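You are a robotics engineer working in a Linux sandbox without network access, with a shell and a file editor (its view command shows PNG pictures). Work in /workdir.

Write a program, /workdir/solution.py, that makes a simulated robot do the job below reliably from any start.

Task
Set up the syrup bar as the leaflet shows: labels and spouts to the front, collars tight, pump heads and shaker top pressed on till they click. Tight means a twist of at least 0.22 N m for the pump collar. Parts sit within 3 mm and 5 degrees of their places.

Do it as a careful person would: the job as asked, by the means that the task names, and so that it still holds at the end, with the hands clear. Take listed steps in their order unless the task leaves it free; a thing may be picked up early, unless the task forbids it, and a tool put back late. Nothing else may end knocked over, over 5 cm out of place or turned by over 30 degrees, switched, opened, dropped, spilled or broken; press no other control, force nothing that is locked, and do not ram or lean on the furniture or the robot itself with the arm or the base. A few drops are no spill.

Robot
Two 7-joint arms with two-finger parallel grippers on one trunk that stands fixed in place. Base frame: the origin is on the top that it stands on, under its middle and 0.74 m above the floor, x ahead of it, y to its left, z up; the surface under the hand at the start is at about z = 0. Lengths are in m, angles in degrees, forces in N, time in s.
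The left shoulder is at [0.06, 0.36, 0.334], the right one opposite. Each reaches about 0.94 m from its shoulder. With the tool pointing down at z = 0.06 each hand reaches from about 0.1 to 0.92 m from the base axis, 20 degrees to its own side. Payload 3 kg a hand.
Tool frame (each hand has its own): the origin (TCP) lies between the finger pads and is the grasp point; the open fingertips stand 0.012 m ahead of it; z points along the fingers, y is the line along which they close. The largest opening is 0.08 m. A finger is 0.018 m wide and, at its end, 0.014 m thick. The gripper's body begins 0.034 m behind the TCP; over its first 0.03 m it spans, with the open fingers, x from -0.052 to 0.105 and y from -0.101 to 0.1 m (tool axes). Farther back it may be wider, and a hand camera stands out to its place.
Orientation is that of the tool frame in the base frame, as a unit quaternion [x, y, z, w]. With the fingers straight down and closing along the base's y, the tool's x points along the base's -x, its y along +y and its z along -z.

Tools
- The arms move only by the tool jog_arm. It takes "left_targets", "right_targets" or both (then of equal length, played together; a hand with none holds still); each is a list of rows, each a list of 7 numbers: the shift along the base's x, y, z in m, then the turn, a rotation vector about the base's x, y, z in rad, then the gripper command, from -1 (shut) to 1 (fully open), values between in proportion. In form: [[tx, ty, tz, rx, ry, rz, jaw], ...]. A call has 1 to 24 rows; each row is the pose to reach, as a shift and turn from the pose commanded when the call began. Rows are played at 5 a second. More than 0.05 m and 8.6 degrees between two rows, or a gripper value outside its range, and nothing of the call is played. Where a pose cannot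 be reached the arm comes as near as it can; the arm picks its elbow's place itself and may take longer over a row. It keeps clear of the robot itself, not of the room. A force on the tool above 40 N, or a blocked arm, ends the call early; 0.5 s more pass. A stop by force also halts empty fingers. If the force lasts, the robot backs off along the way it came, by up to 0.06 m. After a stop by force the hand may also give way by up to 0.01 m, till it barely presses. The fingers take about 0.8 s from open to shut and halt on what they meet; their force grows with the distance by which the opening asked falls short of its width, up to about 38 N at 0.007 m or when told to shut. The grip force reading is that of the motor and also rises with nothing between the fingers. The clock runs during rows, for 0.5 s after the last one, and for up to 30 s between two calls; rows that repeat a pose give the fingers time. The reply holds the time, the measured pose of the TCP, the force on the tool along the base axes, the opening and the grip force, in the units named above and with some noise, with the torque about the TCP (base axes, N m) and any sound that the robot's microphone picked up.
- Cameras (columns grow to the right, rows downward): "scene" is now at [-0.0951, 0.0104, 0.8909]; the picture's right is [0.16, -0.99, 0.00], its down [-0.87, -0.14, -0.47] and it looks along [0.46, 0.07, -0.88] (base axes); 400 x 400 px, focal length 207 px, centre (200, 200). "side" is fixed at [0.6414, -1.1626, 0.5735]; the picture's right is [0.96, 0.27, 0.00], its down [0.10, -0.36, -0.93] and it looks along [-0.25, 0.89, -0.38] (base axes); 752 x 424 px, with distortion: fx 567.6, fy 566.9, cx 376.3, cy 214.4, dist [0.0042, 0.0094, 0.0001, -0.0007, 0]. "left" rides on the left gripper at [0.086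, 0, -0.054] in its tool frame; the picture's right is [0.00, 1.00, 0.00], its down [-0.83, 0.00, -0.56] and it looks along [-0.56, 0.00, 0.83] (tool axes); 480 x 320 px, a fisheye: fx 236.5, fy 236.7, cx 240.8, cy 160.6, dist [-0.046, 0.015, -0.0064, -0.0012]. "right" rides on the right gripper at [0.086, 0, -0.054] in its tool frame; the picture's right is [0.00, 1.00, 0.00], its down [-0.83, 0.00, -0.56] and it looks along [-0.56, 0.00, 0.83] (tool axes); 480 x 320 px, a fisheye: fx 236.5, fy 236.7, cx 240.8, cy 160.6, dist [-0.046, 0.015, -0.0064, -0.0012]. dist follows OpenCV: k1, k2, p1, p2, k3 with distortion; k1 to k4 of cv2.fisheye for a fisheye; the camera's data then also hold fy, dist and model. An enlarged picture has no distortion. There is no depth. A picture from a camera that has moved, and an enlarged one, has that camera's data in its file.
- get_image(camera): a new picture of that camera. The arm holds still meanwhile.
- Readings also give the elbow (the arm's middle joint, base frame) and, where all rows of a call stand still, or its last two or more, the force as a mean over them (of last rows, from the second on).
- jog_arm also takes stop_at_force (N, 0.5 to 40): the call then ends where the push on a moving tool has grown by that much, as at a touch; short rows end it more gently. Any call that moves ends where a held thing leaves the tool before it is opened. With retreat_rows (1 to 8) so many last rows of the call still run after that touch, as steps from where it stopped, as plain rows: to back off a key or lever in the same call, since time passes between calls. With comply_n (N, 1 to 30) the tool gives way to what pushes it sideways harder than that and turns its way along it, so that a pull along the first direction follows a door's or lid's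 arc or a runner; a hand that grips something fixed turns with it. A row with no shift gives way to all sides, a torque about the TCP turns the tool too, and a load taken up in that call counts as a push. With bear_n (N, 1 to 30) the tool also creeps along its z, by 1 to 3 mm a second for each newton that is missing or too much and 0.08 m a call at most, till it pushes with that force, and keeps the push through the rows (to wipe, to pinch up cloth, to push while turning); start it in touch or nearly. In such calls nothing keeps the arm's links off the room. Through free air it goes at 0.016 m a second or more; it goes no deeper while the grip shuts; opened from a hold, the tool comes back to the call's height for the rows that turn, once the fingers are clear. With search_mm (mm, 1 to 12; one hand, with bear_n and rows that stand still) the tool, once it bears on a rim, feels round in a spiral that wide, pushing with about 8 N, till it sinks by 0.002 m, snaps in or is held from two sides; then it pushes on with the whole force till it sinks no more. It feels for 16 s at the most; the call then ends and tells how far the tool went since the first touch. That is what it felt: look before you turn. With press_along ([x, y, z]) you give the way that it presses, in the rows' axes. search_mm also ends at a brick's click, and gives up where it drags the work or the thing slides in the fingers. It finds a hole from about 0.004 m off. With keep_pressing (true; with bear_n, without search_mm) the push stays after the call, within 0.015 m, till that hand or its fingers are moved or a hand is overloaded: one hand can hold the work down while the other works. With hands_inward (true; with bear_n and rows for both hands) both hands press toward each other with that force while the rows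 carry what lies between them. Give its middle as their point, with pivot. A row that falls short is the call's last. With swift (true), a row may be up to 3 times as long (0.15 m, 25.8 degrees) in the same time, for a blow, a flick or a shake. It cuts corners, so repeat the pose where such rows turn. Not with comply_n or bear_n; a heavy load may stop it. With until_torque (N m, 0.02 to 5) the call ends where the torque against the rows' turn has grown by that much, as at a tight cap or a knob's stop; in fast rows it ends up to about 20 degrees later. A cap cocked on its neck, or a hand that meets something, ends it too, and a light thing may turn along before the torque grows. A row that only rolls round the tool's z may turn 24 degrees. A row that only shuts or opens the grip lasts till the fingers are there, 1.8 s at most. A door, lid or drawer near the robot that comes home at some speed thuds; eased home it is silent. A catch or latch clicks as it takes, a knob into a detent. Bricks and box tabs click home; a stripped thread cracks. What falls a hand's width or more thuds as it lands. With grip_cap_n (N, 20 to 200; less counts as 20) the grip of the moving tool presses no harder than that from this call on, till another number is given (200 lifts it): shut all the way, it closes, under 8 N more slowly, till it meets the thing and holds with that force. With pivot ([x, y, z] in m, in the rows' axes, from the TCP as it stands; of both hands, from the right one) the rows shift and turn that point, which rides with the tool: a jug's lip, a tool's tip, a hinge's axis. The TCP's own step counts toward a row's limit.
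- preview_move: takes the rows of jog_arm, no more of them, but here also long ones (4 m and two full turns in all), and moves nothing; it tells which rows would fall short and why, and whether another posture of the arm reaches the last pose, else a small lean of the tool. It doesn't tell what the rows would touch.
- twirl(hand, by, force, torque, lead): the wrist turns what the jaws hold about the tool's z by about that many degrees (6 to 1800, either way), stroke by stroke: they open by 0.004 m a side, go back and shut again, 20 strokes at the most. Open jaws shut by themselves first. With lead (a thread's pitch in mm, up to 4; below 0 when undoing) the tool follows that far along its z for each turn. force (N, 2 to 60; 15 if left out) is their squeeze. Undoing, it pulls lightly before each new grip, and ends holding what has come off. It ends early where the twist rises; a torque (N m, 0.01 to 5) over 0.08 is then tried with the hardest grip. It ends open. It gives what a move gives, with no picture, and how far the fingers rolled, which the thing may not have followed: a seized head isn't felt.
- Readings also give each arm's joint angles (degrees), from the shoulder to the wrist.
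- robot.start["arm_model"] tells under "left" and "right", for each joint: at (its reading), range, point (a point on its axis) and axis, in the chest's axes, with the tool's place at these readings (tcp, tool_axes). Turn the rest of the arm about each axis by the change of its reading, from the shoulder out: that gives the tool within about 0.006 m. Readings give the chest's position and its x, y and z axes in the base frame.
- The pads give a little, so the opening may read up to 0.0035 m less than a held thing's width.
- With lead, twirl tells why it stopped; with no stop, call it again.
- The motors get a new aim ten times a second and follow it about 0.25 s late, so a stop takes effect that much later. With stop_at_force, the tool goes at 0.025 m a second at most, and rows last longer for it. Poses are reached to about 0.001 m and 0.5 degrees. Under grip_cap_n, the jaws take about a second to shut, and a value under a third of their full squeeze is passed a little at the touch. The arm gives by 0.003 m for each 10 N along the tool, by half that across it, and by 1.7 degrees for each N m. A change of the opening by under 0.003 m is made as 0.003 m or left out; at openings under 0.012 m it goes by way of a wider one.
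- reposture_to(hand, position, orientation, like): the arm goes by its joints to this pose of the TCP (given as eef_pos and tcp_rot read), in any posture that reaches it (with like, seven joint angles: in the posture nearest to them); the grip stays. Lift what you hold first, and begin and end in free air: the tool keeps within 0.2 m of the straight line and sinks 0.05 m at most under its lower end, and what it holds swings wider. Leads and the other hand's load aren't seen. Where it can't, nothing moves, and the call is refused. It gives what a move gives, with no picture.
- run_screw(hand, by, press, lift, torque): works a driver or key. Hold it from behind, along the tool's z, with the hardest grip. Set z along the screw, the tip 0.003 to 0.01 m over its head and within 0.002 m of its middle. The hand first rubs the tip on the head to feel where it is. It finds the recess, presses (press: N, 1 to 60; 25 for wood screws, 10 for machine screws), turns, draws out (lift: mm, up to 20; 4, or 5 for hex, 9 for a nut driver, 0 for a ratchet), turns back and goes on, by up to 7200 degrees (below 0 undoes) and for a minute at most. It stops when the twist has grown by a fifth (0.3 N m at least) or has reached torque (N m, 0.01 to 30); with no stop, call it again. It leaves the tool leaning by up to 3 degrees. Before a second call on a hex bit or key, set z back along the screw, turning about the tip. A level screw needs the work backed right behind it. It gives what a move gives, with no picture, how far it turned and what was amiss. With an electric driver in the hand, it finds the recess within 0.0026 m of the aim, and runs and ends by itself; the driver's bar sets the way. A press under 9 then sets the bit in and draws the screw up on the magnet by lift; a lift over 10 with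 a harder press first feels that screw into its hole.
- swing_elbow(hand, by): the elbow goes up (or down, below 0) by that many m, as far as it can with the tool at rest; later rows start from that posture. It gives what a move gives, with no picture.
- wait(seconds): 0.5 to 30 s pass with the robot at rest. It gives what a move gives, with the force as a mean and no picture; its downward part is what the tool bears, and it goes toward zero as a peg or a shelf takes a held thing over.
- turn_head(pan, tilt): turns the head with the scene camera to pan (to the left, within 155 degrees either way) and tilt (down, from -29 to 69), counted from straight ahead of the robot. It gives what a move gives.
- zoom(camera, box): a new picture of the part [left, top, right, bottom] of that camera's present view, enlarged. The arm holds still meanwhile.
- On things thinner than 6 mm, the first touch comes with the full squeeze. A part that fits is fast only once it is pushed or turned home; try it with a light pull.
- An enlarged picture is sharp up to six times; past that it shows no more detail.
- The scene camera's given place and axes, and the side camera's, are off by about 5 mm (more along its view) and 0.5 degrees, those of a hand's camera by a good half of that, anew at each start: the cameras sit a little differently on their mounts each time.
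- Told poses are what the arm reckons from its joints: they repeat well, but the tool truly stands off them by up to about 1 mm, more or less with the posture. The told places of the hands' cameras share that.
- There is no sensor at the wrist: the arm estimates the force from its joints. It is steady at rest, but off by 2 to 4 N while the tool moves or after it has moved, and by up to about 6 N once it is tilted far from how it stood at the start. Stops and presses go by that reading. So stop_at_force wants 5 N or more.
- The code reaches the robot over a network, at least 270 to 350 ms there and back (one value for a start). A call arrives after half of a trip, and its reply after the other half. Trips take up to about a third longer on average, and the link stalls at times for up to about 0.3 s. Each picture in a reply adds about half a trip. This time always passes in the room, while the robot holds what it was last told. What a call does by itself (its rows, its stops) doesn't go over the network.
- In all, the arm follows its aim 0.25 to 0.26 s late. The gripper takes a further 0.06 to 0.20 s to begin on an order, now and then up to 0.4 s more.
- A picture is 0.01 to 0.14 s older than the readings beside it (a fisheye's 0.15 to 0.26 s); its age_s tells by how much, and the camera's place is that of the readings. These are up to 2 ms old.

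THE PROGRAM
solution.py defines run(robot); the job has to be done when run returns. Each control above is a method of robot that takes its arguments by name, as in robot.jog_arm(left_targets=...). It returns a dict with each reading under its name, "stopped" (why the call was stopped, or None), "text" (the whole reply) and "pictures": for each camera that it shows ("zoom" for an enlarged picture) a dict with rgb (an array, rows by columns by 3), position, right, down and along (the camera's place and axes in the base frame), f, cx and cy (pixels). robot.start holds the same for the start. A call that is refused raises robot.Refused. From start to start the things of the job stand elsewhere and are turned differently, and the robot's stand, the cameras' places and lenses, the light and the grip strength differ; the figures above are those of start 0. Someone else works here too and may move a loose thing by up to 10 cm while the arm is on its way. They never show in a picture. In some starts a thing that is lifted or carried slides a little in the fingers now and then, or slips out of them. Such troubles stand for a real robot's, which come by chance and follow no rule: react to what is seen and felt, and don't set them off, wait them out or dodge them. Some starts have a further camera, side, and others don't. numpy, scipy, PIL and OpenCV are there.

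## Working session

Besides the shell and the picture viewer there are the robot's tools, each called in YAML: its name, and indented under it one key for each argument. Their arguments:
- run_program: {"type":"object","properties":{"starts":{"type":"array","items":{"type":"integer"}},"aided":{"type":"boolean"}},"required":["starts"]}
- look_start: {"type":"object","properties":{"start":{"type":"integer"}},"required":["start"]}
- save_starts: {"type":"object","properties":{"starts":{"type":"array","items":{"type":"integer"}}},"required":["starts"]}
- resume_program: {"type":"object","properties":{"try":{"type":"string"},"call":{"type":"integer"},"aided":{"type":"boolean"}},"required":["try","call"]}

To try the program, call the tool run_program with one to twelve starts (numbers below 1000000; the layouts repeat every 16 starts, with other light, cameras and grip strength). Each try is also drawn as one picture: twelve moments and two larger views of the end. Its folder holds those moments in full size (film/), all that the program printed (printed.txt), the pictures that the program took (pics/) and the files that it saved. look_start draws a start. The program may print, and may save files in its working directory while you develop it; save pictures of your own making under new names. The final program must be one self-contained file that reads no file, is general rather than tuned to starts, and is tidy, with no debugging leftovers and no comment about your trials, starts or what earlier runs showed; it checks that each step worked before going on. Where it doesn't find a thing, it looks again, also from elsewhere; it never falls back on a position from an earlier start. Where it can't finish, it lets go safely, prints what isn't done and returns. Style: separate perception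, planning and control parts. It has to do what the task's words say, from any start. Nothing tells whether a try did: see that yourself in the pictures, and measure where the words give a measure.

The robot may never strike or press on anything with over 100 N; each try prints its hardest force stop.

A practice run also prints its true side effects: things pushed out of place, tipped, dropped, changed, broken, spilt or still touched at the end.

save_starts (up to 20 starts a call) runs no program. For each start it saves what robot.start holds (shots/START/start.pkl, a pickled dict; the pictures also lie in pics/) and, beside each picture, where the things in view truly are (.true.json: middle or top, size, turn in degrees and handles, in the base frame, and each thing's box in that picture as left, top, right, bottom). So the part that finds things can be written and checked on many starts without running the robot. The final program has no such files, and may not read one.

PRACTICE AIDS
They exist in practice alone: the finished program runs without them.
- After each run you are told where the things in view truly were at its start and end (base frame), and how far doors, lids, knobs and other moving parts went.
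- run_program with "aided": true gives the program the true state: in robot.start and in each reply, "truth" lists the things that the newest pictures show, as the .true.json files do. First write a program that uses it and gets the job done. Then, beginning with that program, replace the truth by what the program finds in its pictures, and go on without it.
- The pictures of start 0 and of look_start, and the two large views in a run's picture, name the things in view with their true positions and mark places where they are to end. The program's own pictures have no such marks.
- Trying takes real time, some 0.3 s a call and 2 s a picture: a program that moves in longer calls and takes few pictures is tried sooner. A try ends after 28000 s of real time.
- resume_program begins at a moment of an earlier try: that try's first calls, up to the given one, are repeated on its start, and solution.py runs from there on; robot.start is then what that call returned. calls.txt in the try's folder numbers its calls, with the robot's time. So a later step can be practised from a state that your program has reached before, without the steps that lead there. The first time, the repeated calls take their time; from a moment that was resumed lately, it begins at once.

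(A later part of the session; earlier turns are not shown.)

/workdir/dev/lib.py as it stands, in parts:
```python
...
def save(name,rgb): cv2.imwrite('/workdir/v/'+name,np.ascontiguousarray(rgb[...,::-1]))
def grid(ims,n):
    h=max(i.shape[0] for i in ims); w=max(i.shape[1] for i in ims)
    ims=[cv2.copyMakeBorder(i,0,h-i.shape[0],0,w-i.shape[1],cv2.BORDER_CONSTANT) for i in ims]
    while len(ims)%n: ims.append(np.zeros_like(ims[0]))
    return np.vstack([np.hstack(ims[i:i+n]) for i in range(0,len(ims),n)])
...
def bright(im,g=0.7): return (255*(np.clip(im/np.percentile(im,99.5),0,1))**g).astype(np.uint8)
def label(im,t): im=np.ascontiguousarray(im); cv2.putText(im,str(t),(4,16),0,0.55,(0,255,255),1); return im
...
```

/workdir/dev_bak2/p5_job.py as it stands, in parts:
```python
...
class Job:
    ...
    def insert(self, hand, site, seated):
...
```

run_program:
  starts: [410,411,412,413,414,415,416,417,418,419]

```text
start 410: the program ran to its end; ended at 1730 s after 728 calls; force stops 0; side effects: none; picture: runs/049_start410/film.png
truly, at the start (base frame, m): syrup stand middle [0.458, 0.037, 0.022], turned -92.0 degrees; drip trough middle [0.259, 0.094, 0.01], turned -105.0 degrees; cake batter syrup flask middle [0.512, 0.362, 0.068], turned 174.0 degrees; pump middle [0.532, -0.244, 0.084], turned -119.0 degrees; chocolate syrup flask middle [0.079, 0.177, 0.068], turned -5.0 degrees; pump middle [0.507, -0.29, 0.084], turned -119.0 degrees; raspberry syrup flask middle [0.231, 0.532, 0.068], turned -90.0 degrees; pump middle [0.482, -0.335, 0.084], turned -119.0 degrees; mint syrup flask middle [0.416, 0.416, 0.068], turned -146.0 degrees; pump middle [0.456, -0.381, 0.084], turned -119.0 degrees; sprinkle shaker middle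 [0.447, 0.499, 0.034], turned 43.0 degrees; pump collar middle [0.25, -0.192, 0.009], turned -105.0 degrees; pump head middle [0.335, -0.135, 0.011], turned -3.0 degrees; pump collar middle [0.16, -0.136, 0.009], turned -84.0 degrees; pump head middle [0.33, -0.265, 0.011], turned 8.0 degrees; pump collar middle [0.121, -0.248, 0.009], turned 109.0 degrees
truly, at the end (base frame, m): syrup stand middle [0.458, 0.037, 0.022], turned -92.0 degrees; drip trough middle [0.427, 0.076, 0.026], turned -92.0 degrees; cake batter syrup flask middle [0.489, 0.188, 0.084], turned -92.0 degrees; pump middle [0.489, 0.189, 0.113], turned -93.0 degrees; chocolate syrup flask middle [0.487, 0.112, 0.084], turned -93.0 degrees; pump middle [0.487, 0.113, 0.113], turned -93.0 degrees; raspberry syrup flask middle [0.484, 0.036, 0.084], turned -92.0 degrees; pump middle [0.484, 0.036, 0.113], turned -93.0 degrees; mint syrup flask middle [0.481, -0.039, 0.084], turned -92.0 degrees; pump middle [0.481, -0.039, 0.113], turned -91.0 degrees; sprinkle shaker middle [0.477, -0.116, 0.05], turned -167.0 degrees; pump collar middle [0.489, 0.188, 0.147], turned -31.0 degrees; pump head middle [0.467, 0.113, 0.191], turned -92.0 degrees; pump collar middle [0.487, 0.112, 0.147], turned 20.0 degrees; pump head middle [0.464, 0.037, 0.191], turned -93.0 degrees; pump collar middle [0.481, -0.039, 0.147], turned 123.0 degrees
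cake batter flask: the hand did not get through
sprinkle shaker: the arm stopped on its way: stopped (left hand): the held thing left the tool; the commanded pose is now the measured one
The syrup bar is set up.

start 411: the program ran to its end; ended at 1349 s after 576 calls; force stops 0; side effects: none; picture: runs/049_start411/film.png
truly, at the start (base frame, m): syrup stand middle [0.397, -0.128, 0.022], turned -90.0 degrees; drip trough middle [0.213, -0.107, 0.01], turned -85.0 degrees; cake batter syrup flask middle [0.447, 0.121, 0.068], turned 172.0 degrees; pump middle [0.471, -0.422, 0.084], turned -88.0 degrees; chocolate syrup flask middle [0.498, 0.209, 0.068], turned -7.0 degrees; pump middle [0.473, -0.474, 0.084], turned -88.0 degrees; raspberry syrup flask middle [0.044, 0.152, 0.068], turned 91.0 degrees; pump middle [0.475, -0.526, 0.084], turned -88.0 degrees; mint syrup flask middle [0.122, -0.082, 0.068], turned 25.0 degrees; pump middle [0.477, -0.578, 0.084], turned -88.0 degrees; sprinkle shaker middle [0.337, 0.173, 0.034], turned -111.0 degrees; pump collar middle [0.217, -0.365, 0.009], turned -93.0 degrees; pump head middle [0.381, -0.379, 0.011], turned -10.0 degrees; pump collar middle [0.316, -0.378, 0.009], turned -162.0 degrees; pump head middle [0.329, -0.512, 0.011], turned 85.0 degrees; pump collar middle [0.226, -0.482, 0.009], turned -86.0 degrees
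truly, at the end (base frame, m): syrup stand middle [0.397, -0.128, 0.022], turned -90.0 degrees; drip trough middle [0.364, -0.09, 0.026], turned -90.0 degrees; cake batter syrup flask middle [0.423, 0.024, 0.084], turned -89.0 degrees; pump middle [0.423, 0.024, 0.113], turned -29.0 degrees; chocolate syrup flask middle [0.422, -0.052, 0.084], turned -89.0 degrees; pump middle [0.422, -0.052, 0.113], turned -28.0 degrees; raspberry syrup flask middle [0.423, -0.127, 0.084], turned -90.0 degrees; pump middle [0.423, -0.128, 0.113], turned -29.0 degrees; mint syrup flask middle [0.423, -0.204, 0.084], turned -89.0 degrees; pump middle [0.422, -0.204, 0.113], turned -29.0 degrees; sprinkle shaker middle [0.422, -0.28, 0.05], turned -170.0 degrees; pump collar middle [0.423, -0.127, 0.147], turned -166.0 degrees; pump head middle [0.402, -0.052, 0.191], turned -90.0 degrees; pump collar middle [0.423, 0.024, 0.147], turned -113.0 degrees; pump head middle [0.403, -0.128, 0.191], turned -90.0 degrees; pump collar middle [0.423, -0.204, 0.147], turned 82.0 degrees
The syrup bar is set up.

start 412: the program ran to its end; ended at 1261 s after 526 calls; force stops 0; side effects: none; picture: runs/049_start412/film.png
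truly, at the start (base frame, m): syrup stand middle [0.39, -0.14, 0.022], turned -90.0 degrees; drip trough middle [0.175, -0.146, 0.01], turned 44.0 degrees; cake batter syrup flask middle [0.547, 0.182, 0.068], turned 68.0 degrees; pump middle [0.505, -0.444, 0.084], turned -95.0 degrees; chocolate syrup flask middle [0.436, 0.274, 0.068], turned -55.0 degrees; pump middle [0.501, -0.496, 0.084], turned -95.0 degrees; raspberry syrup flask middle [0.505, -0.106, 0.068], turned 76.0 degrees; pump middle [0.497, -0.547, 0.084], turned -95.0 degrees; mint syrup flask middle [0.443, 0.139, 0.068], turned 55.0 degrees; pump middle [0.492, -0.599, 0.084], turned -95.0 degrees; sprinkle shaker middle [0.275, 0.286, 0.034], turned -85.0 degrees; pump collar middle [0.274, -0.32, 0.009], turned -93.0 degrees; pump head middle [0.413, -0.393, 0.011], turned 10.0 degrees; pump collar middle [0.27, -0.397, 0.009], turned -84.0 degrees; pump head middle [0.313, -0.476, 0.011], turned -2.0 degrees; pump collar middle [0.185, -0.504, 0.009], turned -89.0 degrees
truly, at the end (base frame, m): syrup stand middle [0.39, -0.14, 0.022], turned -90.0 degrees; drip trough middle [0.356, -0.102, 0.026], turned 90.0 degrees; cake batter syrup flask middle [0.415, 0.012, 0.084], turned -91.0 degrees; pump middle [0.415, 0.012, 0.113], turned -31.0 degrees; chocolate syrup flask middle [0.415, -0.063, 0.084], turned -89.0 degrees; pump middle [0.415, -0.063, 0.113], turned -59.0 degrees; raspberry syrup flask middle [0.414, -0.139, 0.084], turned -90.0 degrees; pump middle [0.415, -0.139, 0.113], turned -30.0 degrees; mint syrup flask middle [0.414, -0.215, 0.084], turned -90.0 degrees; pump middle [0.415, -0.215, 0.113], turned -60.0 degrees; sprinkle shaker middle [0.414, -0.292, 0.05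], turned -85.0 degrees; pump collar middle [0.415, 0.012, 0.147], turned -108.0 degrees; pump head middle [0.394, -0.063, 0.191], turned -90.0 degrees; pump collar middle [0.415, -0.063, 0.147], turned -128.0 degrees; pump head middle [0.394, -0.139, 0.191], turned -91.0 degrees; pump collar middle [0.414, -0.215, 0.147], turned -40.0 degrees
The syrup bar is set up.

start 413: the program ran to its end; ended at 1623 s after 678 calls; force stops 0; side effects: none; picture: runs/049_start413/film.png
truly, at the start (base frame, m): syrup stand middle [0.384, -0.144, 0.022], turned -90.0 degrees; drip trough middle [0.244, -0.102, 0.01], turned 84.0 degrees; cake batter syrup flask middle [0.426, 0.194, 0.068], turned -33.0 degrees; pump middle [0.438, -0.415, 0.084], turned -88.0 degrees; chocolate syrup flask middle [0.052, 0.162, 0.068], turned 31.0 degrees; pump middle [0.44, -0.467, 0.084], turned -88.0 degrees; raspberry syrup flask middle [0.519, 0.207, 0.068], turned -117.0 degrees; pump middle [0.442, -0.519, 0.084], turned -88.0 degrees; mint syrup flask middle [0.502, -0.087, 0.068], turned -129.0 degrees; pump middle [0.444, -0.571, 0.084], turned -88.0 degrees; sprinkle shaker middle [0.405, 0.3, 0.034], turned -60.0 degrees; pump collar middle [0.225, -0.385, 0.009], turned -102.0 degrees; pump head middle [0.346, -0.401, 0.011], turned -26.0 degrees; pump collar middle [0.163, -0.431, 0.009], turned -101.0 degrees; pump head middle [0.334, -0.495, 0.011], turned -4.0 degrees; pump collar middle [0.232, -0.476, 0.009], turned -113.0 degrees
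truly, at the end (base frame, m): syrup stand middle [0.384, -0.144, 0.022], turned -90.0 degrees; drip trough middle [0.35, -0.106, 0.026], turned 90.0 degrees; cake batter syrup flask middle [0.408, 0.008, 0.084], turned -89.0 degrees; pump middle [0.408, 0.008, 0.113], turned -61.0 degrees; chocolate syrup flask middle [0.408, -0.068, 0.084], turned -90.0 degrees; pump middle [0.408, -0.069, 0.113], turned -30.0 degrees; raspberry syrup flask middle [0.409, -0.144, 0.084], turned -91.0 degrees; pump middle [0.409, -0.144, 0.113], turned -30.0 degrees; mint syrup flask middle [0.41, -0.22, 0.084], turned -91.0 degrees; pump middle [0.41, -0.22, 0.113], turned -61.0 degrees; sprinkle shaker middle [0.41, -0.297, 0.05], turned -59.0 degrees; pump collar middle [0.408, 0.008, 0.147], turned -174.0 degrees; pump head middle [0.388, -0.069, 0.191], turned -90.0 degrees; pump collar middle [0.41, -0.22, 0.147], turned 69.0 degrees; pump head middle [0.389, -0.144, 0.191], turned -90.0 degrees; pump collar middle [0.408, -0.068, 0.147], turned 23.0 degrees
head of the chocolate flask: there is no way to get there
head of the mint flask: the pump head is not where it was
The syrup bar is set up.

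start 414: the program ran to its end; ended at 1472 s after 594 calls; force stops 0; side effects: none; picture: runs/049_start414/film.png
truly, at the start (base frame, m): syrup stand middle [0.378, -0.075, 0.022], turned -90.0 degrees; drip trough middle [0.251, -0.058, 0.01], turned -88.0 degrees; cake batter syrup flask middle [0.495, -0.035, 0.068], turned 30.0 degrees; pump middle [0.443, -0.345, 0.084], turned -96.0 degrees; chocolate syrup flask middle [0.492, 0.285, 0.068], turned 163.0 degrees; pump middle [0.437, -0.397, 0.084], turned -96.0 degrees; raspberry syrup flask middle [0.432, 0.184, 0.068], turned 113.0 degrees; pump middle [0.432, -0.448, 0.084], turned -96.0 degrees; mint syrup flask middle [0.165, 0.008, 0.068], turned -1.0 degrees; pump middle [0.426, -0.5, 0.084], turned -96.0 degrees; sprinkle shaker middle [0.332, 0.301, 0.034], turned -86.0 degrees; pump collar middle [0.275, -0.254, 0.009], turned -105.0 degrees; pump head middle [0.334, -0.321, 0.011], turned 1.0 degrees; pump collar middle [0.272, -0.408, 0.009], turned -68.0 degrees; pump head middle [0.204, -0.397, 0.011], turned -7.0 degrees; pump collar middle [0.234, -0.495, 0.009], turned -83.0 degrees
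truly, at the end (base frame, m): syrup stand middle [0.378, -0.075, 0.022], turned -90.0 degrees; drip trough middle [0.345, -0.036, 0.026], turned -90.0 degrees; cake batter syrup flask middle [0.404, 0.077, 0.084], turned -92.0 degrees; pump middle [0.404, 0.077, 0.113], turned -92.0 degrees; chocolate syrup flask middle [0.405, 0.0, 0.084], turned -91.0 degrees; pump middle [0.404, 0.0, 0.113], turned -61.0 degrees; raspberry syrup flask middle [0.403, -0.076, 0.084], turned -91.0 degrees; pump middle [0.403, -0.075, 0.113], turned -61.0 degrees; mint syrup flask middle [0.404, -0.151, 0.084], turned -90.0 degrees; pump middle [0.404, -0.151, 0.113], turned -60.0 degrees; sprinkle shaker middle [0.403, -0.227, 0.05], turned -126.0 degrees; pump collar middle [0.404, 0.077, 0.147], turned -27.0 degrees; pump head middle [0.384, 0.0, 0.191], turned -90.0 degrees; pump collar middle [0.403, -0.076, 0.147], turned -137.0 degrees; pump head middle [0.384, -0.151, 0.192], turned -89.0 degrees; pump collar middle [0.404, -0.151, 0.147], turned 31.0 degrees
sprinkle shaker: the arm stopped on its way: stopped (right hand): the held thing left the tool; the commanded pose is now the measured one
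The syrup bar is set up.

start 415: the program ran to its end; ended at 1482 s after 635 calls; force stops 0; side effects: none; picture: runs/049_start415/film.png
truly, at the start (base frame, m): syrup stand middle [0.407, 0.092, 0.022], turned -82.0 degrees; drip trough middle [0.275, 0.081, 0.01], turned -93.0 degrees; cake batter syrup flask middle [0.62, 0.497, 0.068], turned 163.0 degrees; pump middle [0.528, -0.222, 0.084], turned -87.0 degrees; chocolate syrup flask middle [0.145, 0.198, 0.068], turned 92.0 degrees; pump middle [0.53, -0.273, 0.084], turned -87.0 degrees; raspberry syrup flask middle [0.354, 0.567, 0.068], turned -9.0 degrees; pump middle [0.532, -0.325, 0.084], turned -87.0 degrees; mint syrup flask middle [0.461, 0.391, 0.068], turned 84.0 degrees; pump middle [0.535, -0.377, 0.084], turned -87.0 degrees; sprinkle shaker middle [0.341, 0.388, 0.034], turned -135.0 degrees; pump collar middle [0.245, -0.128, 0.009], turned -78.0 degrees; pump head middle [0.345, -0.184, 0.011], turned 6.0 degrees; pump collar middle [0.247, -0.202, 0.009], turned -101.0 degrees; pump head middle [0.435, -0.285, 0.011], turned -47.0 degrees; pump collar middle [0.185, -0.278, 0.009], turned -93.0 degrees
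truly, at the end (base frame, m): syrup stand middle [0.407, 0.093, 0.022], turned -82.0 degrees; drip trough middle [0.369, 0.125, 0.026], turned -82.0 degrees; cake batter syrup flask middle [0.41, 0.246, 0.084], turned -82.0 degrees; pump middle [0.41, 0.246, 0.113], turned 37.0 degrees; chocolate syrup flask middle [0.422, 0.172, 0.084], turned -83.0 degrees; pump middle [0.422, 0.172, 0.113], turned -23.0 degrees; raspberry syrup flask middle [0.432, 0.096, 0.084], turned -80.0 degrees; pump middle [0.432, 0.097, 0.113], turned -20.0 degrees; mint syrup flask middle [0.443, 0.022, 0.084], turned -82.0 degrees; pump middle [0.443, 0.022, 0.113], turned -53.0 degrees; sprinkle shaker middle [0.453, -0.055, 0.05], turned 172.0 degrees; pump collar middle [0.41, 0.246, 0.147], turned 8.0 degrees; pump head middle [0.402, 0.169, 0.191], turned -82.0 degrees; pump collar middle [0.422, 0.172, 0.147], turned -14.0 degrees; pump head middle [0.412, 0.093, 0.191], turned -81.0 degrees; pump collar middle [0.443, 0.022, 0.147], turned -158.0 degrees
drip trough: the hand did not get through
head of the chocolate flask: the arm stopped on its way: stopped (right hand): the held thing left the tool; the commanded pose is now the measured one
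The syrup bar is set up.

start 416: the program ran to its end; ended at 1459 s after 627 calls; force stops 0; side effects: none; picture: runs/049_start416/film.png
truly, at the start (base frame, m): syrup stand middle [0.432, 0.036, 0.022], turned -90.0 degrees; drip trough middle [0.323, 0.049, 0.01], turned -90.0 degrees; cake batter syrup flask middle [0.605, 0.294, 0.068], turned 87.0 degrees; pump middle [0.488, -0.254, 0.084], turned -92.0 degrees; chocolate syrup flask middle [0.335, 0.304, 0.068], turned 155.0 degrees; pump middle [0.486, -0.306, 0.084], turned -92.0 degrees; raspberry syrup flask middle [0.313, 0.541, 0.068], turned 54.0 degrees; pump middle [0.485, -0.358, 0.084], turned -92.0 degrees; mint syrup flask middle [0.101, 0.201, 0.068], turned -18.0 degrees; pump middle [0.483, -0.41, 0.084], turned -92.0 degrees; sprinkle shaker middle [0.418, 0.443, 0.034], turned -180.0 degrees; pump collar middle [0.208, -0.178, 0.009], turned -122.0 degrees; pump head middle [0.353, -0.217, 0.011], turned -10.0 degrees; pump collar middle [0.258, -0.303, 0.009], turned -68.0 degrees; pump head middle [0.384, -0.378, 0.011], turned 140.0 degrees; pump collar middle [0.179, -0.299, 0.009], turned -75.0 degrees
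truly, at the end (base frame, m): syrup stand middle [0.432, 0.036, 0.022], turned -90.0 degrees; drip trough middle [0.399, 0.075, 0.026], turned -90.0 degrees; cake batter syrup flask middle [0.457, 0.188, 0.084], turned -91.0 degrees; pump middle [0.457, 0.188, 0.113], turned -61.0 degrees; chocolate syrup flask middle [0.458, 0.112, 0.084], turned -89.0 degrees; pump middle [0.458, 0.112, 0.113], turned -30.0 degrees; raspberry syrup flask middle [0.457, 0.036, 0.084], turned -89.0 degrees; pump middle [0.457, 0.035, 0.113], turned -29.0 degrees; mint syrup flask middle [0.457, -0.041, 0.084], turned -90.0 degrees; pump middle [0.457, -0.04, 0.113], turned -59.0 degrees; sprinkle shaker middle [0.457, -0.116, 0.05], turned -1.0 degrees; pump collar middle [0.457, 0.188, 0.147], turned -45.0 degrees; pump head middle [0.438, 0.112, 0.191], turned -90.0 degrees; pump collar middle [0.458, 0.112, 0.147], turned 40.0 degrees; pump head middle [0.437, 0.035, 0.191], turned -90.0 degrees; pump collar middle [0.457, 0.036, 0.147], turned -119.0 degrees
The syrup bar is set up.

start 417: the program ran to its end; ended at 1493 s after 604 calls; force stops 0; side effects: none; picture: runs/049_start417/film.png
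truly, at the start (base frame, m): syrup stand middle [0.387, -0.157, 0.022], turned -89.0 degrees; drip trough middle [0.269, -0.099, 0.01], turned -87.0 degrees; cake batter syrup flask middle [0.112, 0.227, 0.068], turned -179.0 degrees; pump middle [0.536, -0.434, 0.084], turned -119.0 degrees; chocolate syrup flask middle [0.483, 0.3, 0.068], turned 25.0 degrees; pump middle [0.511, -0.479, 0.084], turned -119.0 degrees; raspberry syrup flask middle [0.478, 0.112, 0.068], turned -178.0 degrees; pump middle [0.486, -0.525, 0.084], turned -119.0 degrees; mint syrup flask middle [0.19, -0.003, 0.068], turned -14.0 degrees; pump middle [0.461, -0.571, 0.084], turned -119.0 degrees; sprinkle shaker middle [0.234, 0.3, 0.034], turned 130.0 degrees; pump collar middle [0.19, -0.337, 0.009], turned -99.0 degrees; pump head middle [0.335, -0.4, 0.011], turned 70.0 degrees; pump collar middle [0.242, -0.42, 0.009], turned -69.0 degrees; pump head middle [0.365, -0.509, 0.011], turned 27.0 degrees; pump collar middle [0.17, -0.524, 0.009], turned 147.0 degrees
truly, at the end (base frame, m): syrup stand middle [0.387, -0.156, 0.022], turned -89.0 degrees; drip trough middle [0.353, -0.12, 0.026], turned -88.0 degrees; cake batter syrup flask middle [0.41, -0.004, 0.084], turned -87.0 degrees; pump middle [0.41, -0.004, 0.113], turned -87.0 degrees; chocolate syrup flask middle [0.411, -0.08, 0.084], turned -88.0 degrees; pump middle [0.411, -0.079, 0.113], turned -88.0 degrees; raspberry syrup flask middle [0.413, -0.155, 0.084], turned -88.0 degrees; pump middle [0.413, -0.155, 0.113], turned -59.0 degrees; mint syrup flask middle [0.414, -0.233, 0.084], turned -89.0 degrees; pump middle [0.414, -0.233, 0.113], turned -88.0 degrees; sprinkle shaker middle [0.417, -0.308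, 0.05], turned 101.0 degrees; pump collar middle [0.414, -0.233, 0.147], turned -138.0 degrees; pump head middle [0.393, -0.156, 0.191], turned -88.0 degrees; pump collar middle [0.411, -0.08, 0.147], turned 40.0 degrees; pump head middle [0.393, -0.233, 0.191], turned -89.0 degrees; pump collar middle [0.413, -0.155, 0.147], turned -103.0 degrees
head of the mint flask: the pump head is not where it was
The syrup bar is set up.

start 418: the program ran to its end; ended at 1327 s after 545 calls; force stops 0; side effects: none; picture: runs/049_start418/film.png
truly, at the start (base frame, m): syrup stand middle [0.397, 0.147, 0.022], turned -90.0 degrees; drip trough middle [0.231, 0.184, 0.01], turned -83.0 degrees; cake batter syrup flask middle [0.55, 0.5, 0.068], turned 56.0 degrees; pump middle [0.496, -0.153, 0.084], turned -100.0 degrees; chocolate syrup flask middle [0.218, 0.638, 0.068], turned -21.0 degrees; pump middle [0.487, -0.204, 0.084], turned -100.0 degrees; raspberry syrup flask middle [0.457, 0.556, 0.068], turned 134.0 degrees; pump middle [0.478, -0.256, 0.084], turned -100.0 degrees; mint syrup flask middle [0.385, 0.416, 0.068], turned 37.0 degrees; pump middle [0.47, -0.307, 0.084], turned -100.0 degrees; sprinkle shaker middle [0.336, 0.574, 0.034], turned -115.0 degrees; pump collar middle [0.198, -0.012, 0.009], turned -179.0 degrees; pump head middle [0.364, -0.109, 0.011], turned 97.0 degrees; pump collar middle [0.185, -0.143, 0.009], turned -108.0 degrees; pump head middle [0.365, -0.197, 0.011], turned -7.0 degrees; pump collar middle [0.26, -0.16, 0.009], turned -89.0 degrees
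truly, at the end (base frame, m): syrup stand middle [0.397, 0.147, 0.022], turned -90.0 degrees; drip trough middle [0.364, 0.184, 0.026], turned -90.0 degrees; cake batter syrup flask middle [0.422, 0.3, 0.084], turned -89.0 degrees; pump middle [0.421, 0.3, 0.113], turned -119.0 degrees; chocolate syrup flask middle [0.422, 0.224, 0.084], turned -89.0 degrees; pump middle [0.423, 0.224, 0.113], turned -60.0 degrees; raspberry syrup flask middle [0.422, 0.147, 0.084], turned -89.0 degrees; pump middle [0.422, 0.147, 0.113], turned -60.0 degrees; mint syrup flask middle [0.423, 0.071, 0.084], turned -89.0 degrees; pump middle [0.423, 0.071, 0.113], turned -29.0 degrees; sprinkle shaker middle [0.423, -0.005, 0.05], turned -175.0 degrees; pump collar middle [0.422, 0.3, 0.147], turned -160.0 degrees; pump head middle [0.402, 0.224, 0.191], turned -90.0 degrees; pump collar middle [0.422, 0.147, 0.147], turned -62.0 degrees; pump head middle [0.401, 0.147, 0.191], turned -91.0 degrees; pump collar middle [0.422, 0.224, 0.147], turned -10.0 degrees
head of the chocolate flask: the pump head is not where it was
The syrup bar is set up.

start 419: the program ran to its end; ended at 1581 s after 672 calls; force stops 0; side effects: none; picture: runs/049_start419/film.png
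truly, at the start (base frame, m): syrup stand middle [0.392, -0.154, 0.022], turned 90.0 degrees; drip trough middle [0.24, -0.112, 0.01], turned -93.0 degrees; cake batter syrup flask middle [0.362, 0.198, 0.068], turned -29.0 degrees; pump middle [0.49, -0.406, 0.084], turned -95.0 degrees; chocolate syrup flask middle [0.118, -0.083, 0.068], turned 83.0 degrees; pump middle [0.486, -0.458, 0.084], turned -95.0 degrees; raspberry syrup flask middle [0.466, 0.236, 0.068], turned 20.0 degrees; pump middle [0.481, -0.51, 0.084], turned -95.0 degrees; mint syrup flask middle [0.133, 0.005, 0.068], turned 171.0 degrees; pump middle [0.477, -0.562, 0.084], turned -95.0 degrees; sprinkle shaker middle [0.366, 0.34, 0.034], turned -82.0 degrees; pump collar middle [0.28, -0.384, 0.009], turned -101.0 degrees; pump head middle [0.403, -0.448, 0.011], turned -7.0 degrees; pump collar middle [0.188, -0.458, 0.009], turned -57.0 degrees; pump head middle [0.333, -0.483, 0.011], turned -121.0 degrees; pump collar middle [0.208, -0.534, 0.009], turned -98.0 degrees
truly, at the end (base frame, m): syrup stand middle [0.392, -0.154, 0.022], turned 90.0 degrees; drip trough middle [0.426, -0.193, 0.026], turned -90.0 degrees; cake batter syrup flask middle [0.368, -0.306, 0.084], turned 92.0 degrees; pump middle [0.368, -0.306, 0.113], turned -88.0 degrees; chocolate syrup flask middle [0.367, -0.23, 0.084], turned 92.0 degrees; pump middle [0.367, -0.23, 0.113], turned -57.0 degrees; raspberry syrup flask middle [0.366, -0.154, 0.084], turned 90.0 degrees; pump middle [0.366, -0.154, 0.113], turned -30.0 degrees; mint syrup flask middle [0.366, -0.078, 0.084], turned 90.0 degrees; pump middle [0.366, -0.078, 0.113], turned -30.0 degrees; sprinkle shaker middle [0.365, -0.003, 0.05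], turned 143.0 degrees; pump collar middle [0.368, -0.306, 0.147], turned -83.0 degrees; pump head middle [0.386, -0.078, 0.191], turned 90.0 degrees; pump collar middle [0.366, -0.154, 0.147], turned 79.0 degrees; pump head middle [0.389, -0.306, 0.191], turned 91.0 degrees; pump collar middle [0.366, -0.078, 0.147], turned 8.0 degrees
chocolate flask: the hand did not get through
mint flask: the hand did not get through
sprinkle shaker: the hand did not get through
The syrup bar is set up.
```

```bash
cd /workdir; cp -r dev dev_bak16; cp solution.py solution_run049.bak; ls runs/049_start410 runs/049_start410/film; cat dev/chk.py | head -50; tail -3 runs/049_start410/calls.txt | cut -c1-300; grep -c . runs/049_start410/calls.txt; grep -m3 twirl runs/049_start410/calls.txt | cut -c1-300
```

```text
runs/049_start410:
calls.txt
film
film.png
pics
printed.txt
solution.py

runs/049_start410/film:
00_0s.png
01_45s.png
02_103s.png
03_169s.png
04_235s.png
05_351s.png
06_488s.png
07_674s.png
08_1048s.png
09_1307s.png
10_1526s.png
11_1730s.png
# chk.py RUNPREFIX : verdict per start, and v/a.png with the end views
import sys,glob,re,pickle,os,collections; sys.path.insert(0,'/workdir/dev')
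from lib import *
ims=[]
for d in sorted(glob.glob(f'/workdir/runs/{sys.argv[1]}_start*'),key=lambda d:int(d.split('start')[1])):
    L=open(d+'/log.txt').read().split('\n'); s=d.split('start')[1]; out=[]
    if os.path.exists(d+'/end.png'): ims.append(label(bright(cv2.imread(d+'/end.png')[...,::-1].copy()),s))
    tr=pickle.load(open(d+'/end.pkl','rb')) if os.path.exists(d+'/end.pkl') else []
    st=[t for t in tr if t['name']=='syrup stand']; worst=[0,0]
    for t in tr if st else []:
        a=np.radians(st[0]['yaw']); R=np.array([[np.cos(a),np.sin(a)],[-np.sin(a),np.cos(a)]]); p=np.r_[R@(np.array(t['centre'][:2])-st[0]['centre'][:2]),t['centre'][2]]*1000
        n=t['name']; X=np.array([-152,-76,0,76]); fl=[k for k,f in enumerate(('cake','choc','rasp','mint')) if n.startswith(f)]; x=X[fl[0]] if fl else X[np.abs(X-p[0]).argmin()]
        want={'drip trough':(-38,-33.5,26),'pump':(x,25.5,113),'pump collar':(x,25.5,147),'pump head':(x,5,190.5),'sprinkle shaker':(152,25.5,50),'shaker top':(152,25.5,82)}.get(n,(x,25.5,83.5) if fl else None)
        if want is None: continue
        e=np.linalg.norm(p-want); y=abs((t['yaw']-st[0]['yaw']+180)%360-180) if fl or n=='pump head' else abs((t['yaw']-st[0]['yaw']+90)%180-90) if 'trough' in n else 0
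        worst=[max(worst[0],e),max(worst[1],y)]
        if e>2.7 or y>3.5 or t['tilt']>2: out.append(f"OFF {n} {(p-want).round(1)} {y:.0f}deg tilt {t['tilt']}")
    snaps=sum('snap' in l or 'click' in l for l in L if l.startswith('#')); tight=sum('torque asked for' in l for l in L)
    tt=[float(m[1]) for l in L for m in [re.search(r' t (\d+\.\d) p',l)] if m]
    c=collections.Counter(l[3:] for l in L if l.startswith('!!'))
    bad=[f"#{m[1]} {m[2].split(' 0.')[0][-14:]} {max(np.abs(e)):.1f}" for l in L for m in [re.search(r'#(\d+) (in hand|measure.*?) \d.*?ERR \[(.*?)\]',l)] if m for e in [np.array(m[3].split(),float)] if np.abs(e).max()>4]
    print(s,f'{tt[-1]:.0f}s worst {worst[0]:.1f}mm {worst[1]:.0f}deg snaps {snaps} tight {tight}','thuds',sum('thud' in l for l in L),'spiral',sum('search_mm' in l for l in L),'|','; '.join(k+(f' x{v}' if v>1 else '') for k,v in c.items())[:600],*out,'| bad fits' if bad else '',*bad[:5])
save('a.png',grid(ims,4))
726 1724.1 s reposture_to
727 1724.5 s zoom
728 1729.4 s reposture_to
728
370 840.4 s twirl
397 945.1 s twirl
420 1047.5 s twirl
```

View /workdir/runs/049_start410/film.png

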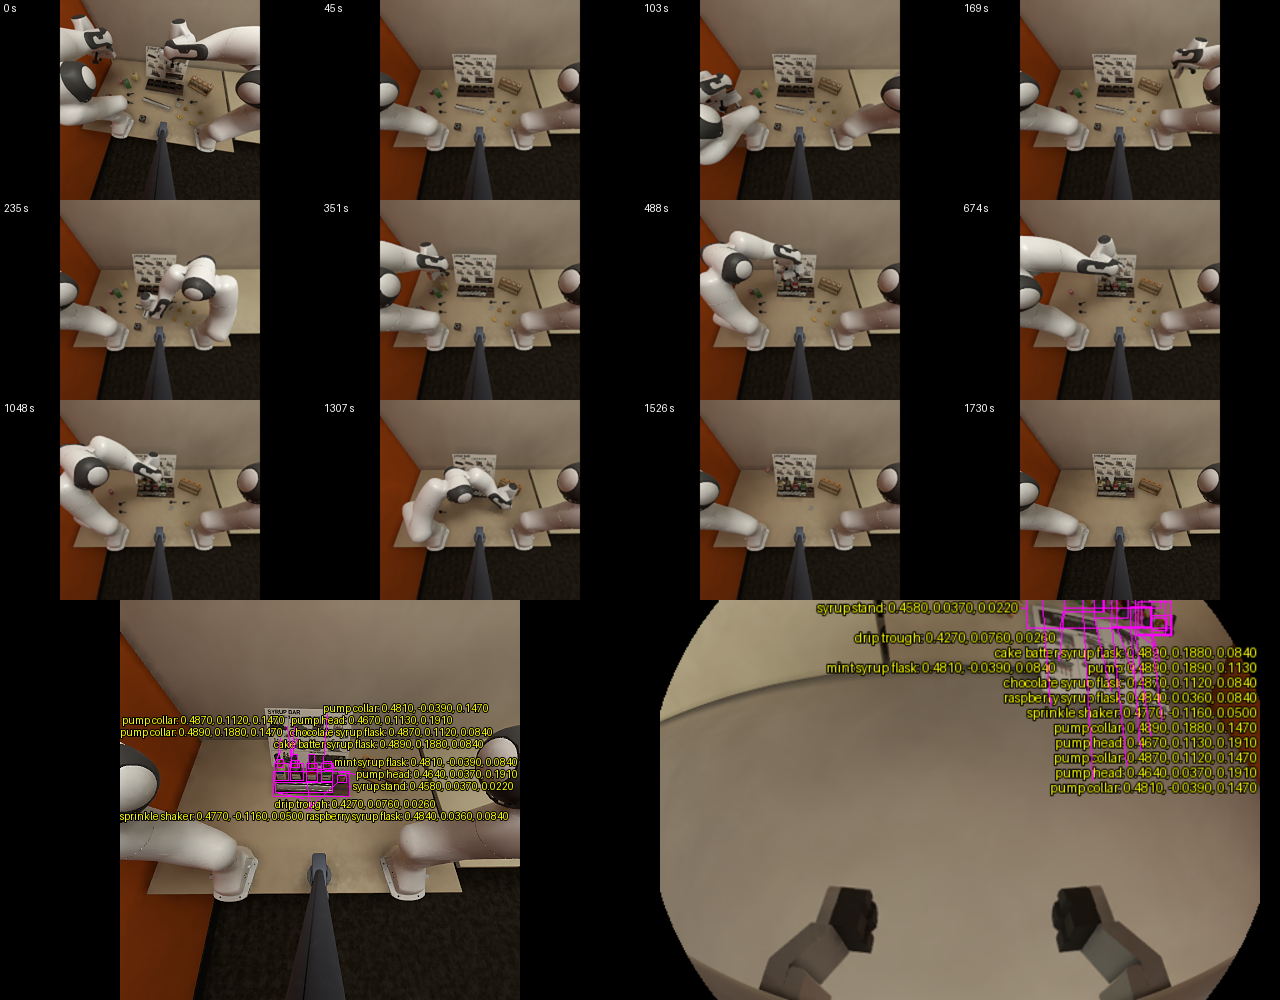

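```bash
cd /workdir; cat > dev/endpics.py <<'EOF'
import sys,glob; sys.path.insert(0,'/workdir/dev')
from lib import *
ims=[]
for d in sorted(glob.glob(f'/workdir/runs/{sys.argv[1]}_start*'),key=lambda d:int(d.split('start')[1])):
    fs=sorted(glob.glob(d+'/pics/*_zoom.png'),key=lambda f:int(f.split('/')[-1].split('_')[0]))[-5:]
    ims+=[label(cv2.resize(bright(cv2.imread(f)[...,::-1].copy()),(190,190),interpolation=cv2.INTER_AREA),d.split('start')[1]) for f in fs]
save('a.png',grid(ims,10))
EOF
python3 dev/endpics.py 049; for d in runs/049_start*; do echo -n "$d twirls $(grep -c twirl $d/calls.txt); "; done
```

```text
runs/049_start410 twirls 4; runs/049_start411 twirls 4; runs/049_start412 twirls 4; runs/049_start413 twirls 4; runs/049_start414 twirls 4; runs/049_start415 twirls 4; runs/049_start416 twirls 4; runs/049_start417 twirls 4; runs/049_start418 twirls 4; runs/049_start419 twirls 4; 
```

View /workdir/v/a.png

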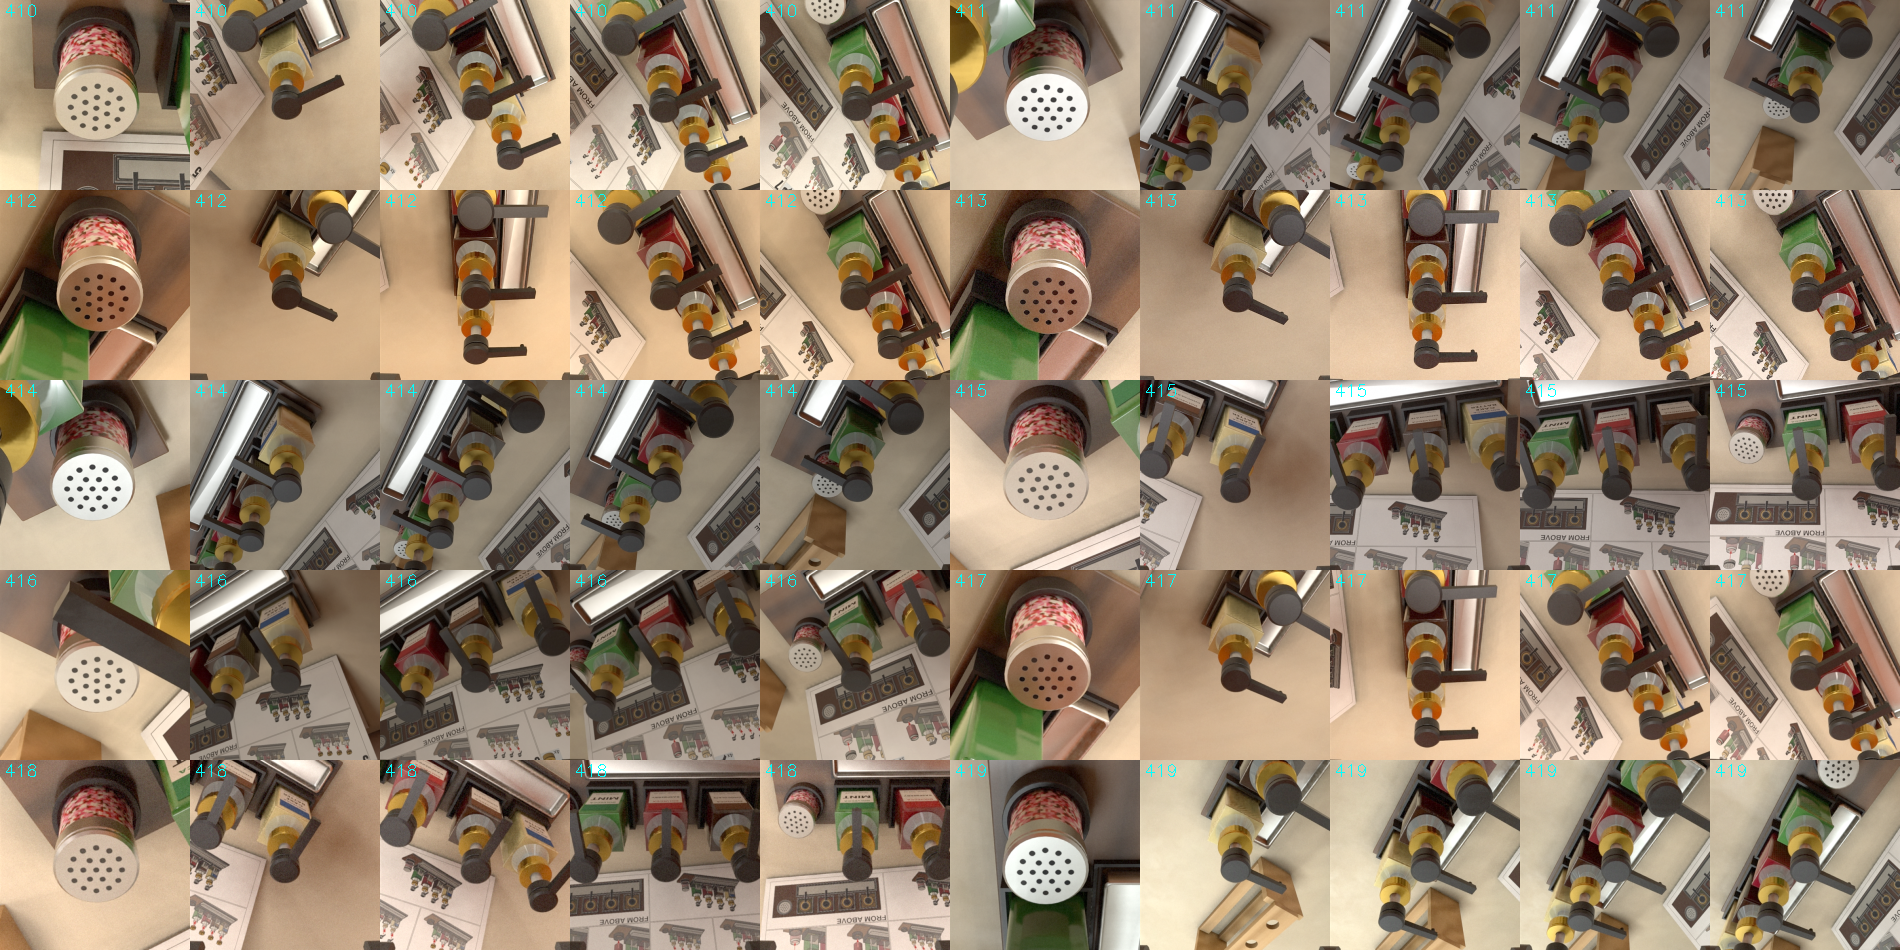

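```bash
cd /workdir; sed -n 1,112p dev/p4_move.py; for r in 247 251 256; do echo "== $r"; W=200 dev/ctx 048_start$r 'did not get through' 3 3 | grep -v zoom; done
```

```text
# ======================================================================================================
# Control, part 1: moves and pictures
# ======================================================================================================

GIVE = 0.0006


class Refusal(Trouble):
    """The robot would not make a move, and stands as it stood."""


class Body:
    """The arms and grippers, with their latest readings, the poses and openings last asked of them, and what was heard."""

    def __init__(self, robot):
        self.robot, self.readings = robot, robot.start
        self.arms = {hand: Arm(hand, robot.start["arm_model"][hand]) for hand in HANDS}
        self.jaws = {hand: 0.08 for hand in HANDS}
        self.aims = {hand: self.tool(hand) for hand in HANDS}
        self.sounds = []

    def call(self, name, **arguments):
        try:
            reply = getattr(self.robot, name)(**arguments)
        except self.robot.Refused as refusal:
            raise Refusal(f"{name} was refused: {refusal}") from None
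        if "left_eef_pos" in reply:
            self.readings = reply
        self.sounds += [line for line in reply["text"].splitlines() if line.startswith("heard")]
        return reply

    def tool(self, hand):
        return pose(self.readings[hand + "_eef_pos"], Rotation.from_quat(self.readings[hand + "_tcp_rot"]).as_matrix())

    def posture(self, hand):
        return self.arms[hand].from_readings(self.readings[hand + "_joint angles"])

    def is_at(self, hand, posture):
        return (np.abs(self.posture(hand) - posture).max() < 15 * DEG
                and np.abs(self.tool(hand) - self.arms[hand].tool(posture)).max() < 0.02)

    def width(self, hand):
        return self.readings[hand + "_width"]

    def jog(self, hand, steps, **options):
        """Plays rows of shifts and turns, with the jaws as they were last told."""
        rows = [[*map(float, step), self.jaws[hand] / 0.04 - 1] for step in steps]
        reply = self.call("jog_arm", **{hand + "_targets": rows}, **options)
        aim, last = self.aims[hand], np.array(rows[-1])
        aim = pose(aim[:3, 3] + last[:3], Rotation.from_rotvec(last[3:6]).as_matrix() @ aim[:3, :3])
        strayed = reply["stopped"] or "bear_n" in options or np.linalg.norm(aim[:3, 3] - self.tool(hand)[:3, 3]) > 0.003
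        self.aims[hand] = self.tool(hand) if strayed else aim
        return reply

    def move(self, hand, T, stride=0.02, **options):
        """Goes straight to T in rows no longer than `stride`. Returns whether it got there unhindered."""
        aim = self.aims[hand]
        change = np.r_[T[:3, 3] - aim[:3, 3], rotation_between(aim, T)]
        count = min(24, int(max(np.linalg.norm(change[:3]) / stride, np.linalg.norm(change[3:]) / (7.7 * DEG))) + 1)
        reply = self.jog(hand, np.arange(1, count + 1)[:, None] / count * change, **options)
        return not reply["stopped"] and np.linalg.norm(T[:3, 3] - self.tool(hand)[:3, 3]) < 0.008

    def glide(self, hand, T, stride=0.02, **options):
        """Goes straight to T through what ought to be free air."""
        if not self.move(hand, T, stride, **options):
            raise Trouble("the hand did not get through")

    def settle(self, hand, T, tolerance=0.0004, angle=0.5 * DEG):
        """Corrects what is left between the tool and T. The joints stick a little, so it goes by halves."""
        for _ in range(5):
            here = self.tool(hand)
            error = np.r_[T[:3, 3] - here[:3, 3], rotation_between(here, T)]
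            if np.linalg.norm(error[:3] * [1, 1, 0.4]) < tolerance and np.linalg.norm(error[3:]) < angle:
                return
            self.jog(hand, [0.6 * error])

    def push_down(self, hand, travel, force):
        """Goes down slowly by `travel` and by what the arm then gives, or till it presses with the force."""
        self.move(hand, raised(self.aims[hand], -travel - 0.003 - GIVE * force), 0.002, stop_at_force=force)

    def feel_for_hole(self, hand, force=12):
        self.jog(hand, np.zeros((3, 6)), bear_n=force, search_mm=4, press_along=[0, 0, -1])

    def twirl(self, hand, **arguments):
        reply = self.call("twirl", hand=hand, **arguments)
        self.aims[hand], self.jaws[hand] = self.tool(hand), self.width(hand)
        return reply

    def heard(self, *sounds):
        return any(sound in line for line in self.sounds for sound in sounds)

    def grip(self, hand, opening):
        self.jaws[hand] = opening
        self.jog(hand, np.zeros((1, 6)))

    def reposture(self, hand, q):
        """Moves the joints straight to the posture. Returns whether the robot made that move."""
        arm, T = self.arms[hand], self.arms[hand].tool(q)
        for _ in range(3):
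            with suppress(Refusal):
                reply = self.call("reposture_to", hand=hand, position=T[:3, 3].tolist(), like=arm.to_readings(q).tolist(),
                                  orientation=Rotation.from_matrix(T[:3, :3]).as_quat().tolist())
                self.aims[hand] = self.tool(hand) if reply["stopped"] else T
                if reply["stopped"]:
                    raise Trouble(f"the arm stopped on its way: {reply['stopped']}")
                return True
        return False

    def hand_shadow(self, hand):
        """Solids that stand for a hand's palm and fingers in the view of its own camera."""
== 247
 #397 measure pump head 0.67 198 moved [ 0.8 1. -0.1] -0.0 
#398 jog r d=[-0.6 -0.7 70. ] j=0.15 n=4 p [0.4167 0.3112 0.2481] F [0.9 -2.1 -2.3] w 0.0462 0.0 
!! head of the cake batter flask: the hand did not get through
#399 jog r d=[ 0.3 1.5 15.2] j=0.15 n=1 p [0.4168 0.313 0.2633] F [1.8 -2.4 -0.2] w 0.0462 0.1 
#400 rep r p [0.3738 0.289 0.3449] F [1.3 -1.1 -1.3] w 0.0462 0.1 dq 0 
== 251
 #90 measure drip trough 0.42 210 moved [-0.5 -0. -0.1] -0.0 ERR [ 0.5 -1.2 -0.1] yaw 0.2 tilt 0.0/0
#91 jog l d=[ -2.8 56.7 -20. ] j=-0.55 n=4 p [0.1948 -0.1108 0.0716] F [0.9 -2.6 2.6] w 0.0181 0.0 
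#92 jog {F10} l d=[ 0. 0. -50.] j=-0.55 n=3 p [0.1944 -0.1107 0.0696] F [0.2 -1.3 -0.6] w 0.0181 0.0 stopped in row 1: FORCE
!! drip trough: the hand did not get through
#93 jog l d=[-0. 0.8 20.4] r0.8 j=-0.55 n=2 p [0.1944 -0.1092 0.0899] F [-0.8 -0.8 -1.7] w 0.0181 0.1 
#94 rep l p [0.1949 -0.109 0.1497] F [0.5 -0.2 -1.1] w 0.0181 0.1 dq 1 
#95 rep l p [0.1658 -0.0957 0.1651] F [1.0 -1.6 -1.5] w 0.0181 0.1 dq 5 
== 256
 #470 measure pump head 0.63 211 moved [ 0.3 0.4 -0.2] -0.9 
#471 jog r d=[-15.3 -10.5 67.5] j=0.15 n=4 p [0.4405 0.1004 0.2482] F [0.7 2.2 -0.2] w 0.0462 0.1 
!! head of the chocolate flask: the hand did not get through
#472 jog r d=[ 1.6 2.1 14.1] r0.8 j=0.15 n=1 p [0.443 0.1032 0.2623] F [0.0 0.1 -1.2] w 0.0462 0.2 
#473 rep r p [0.4157 0.0861 0.3446] F [-1.0 1.0 -2.5] w 0.0462 0.0 dq 0 
```

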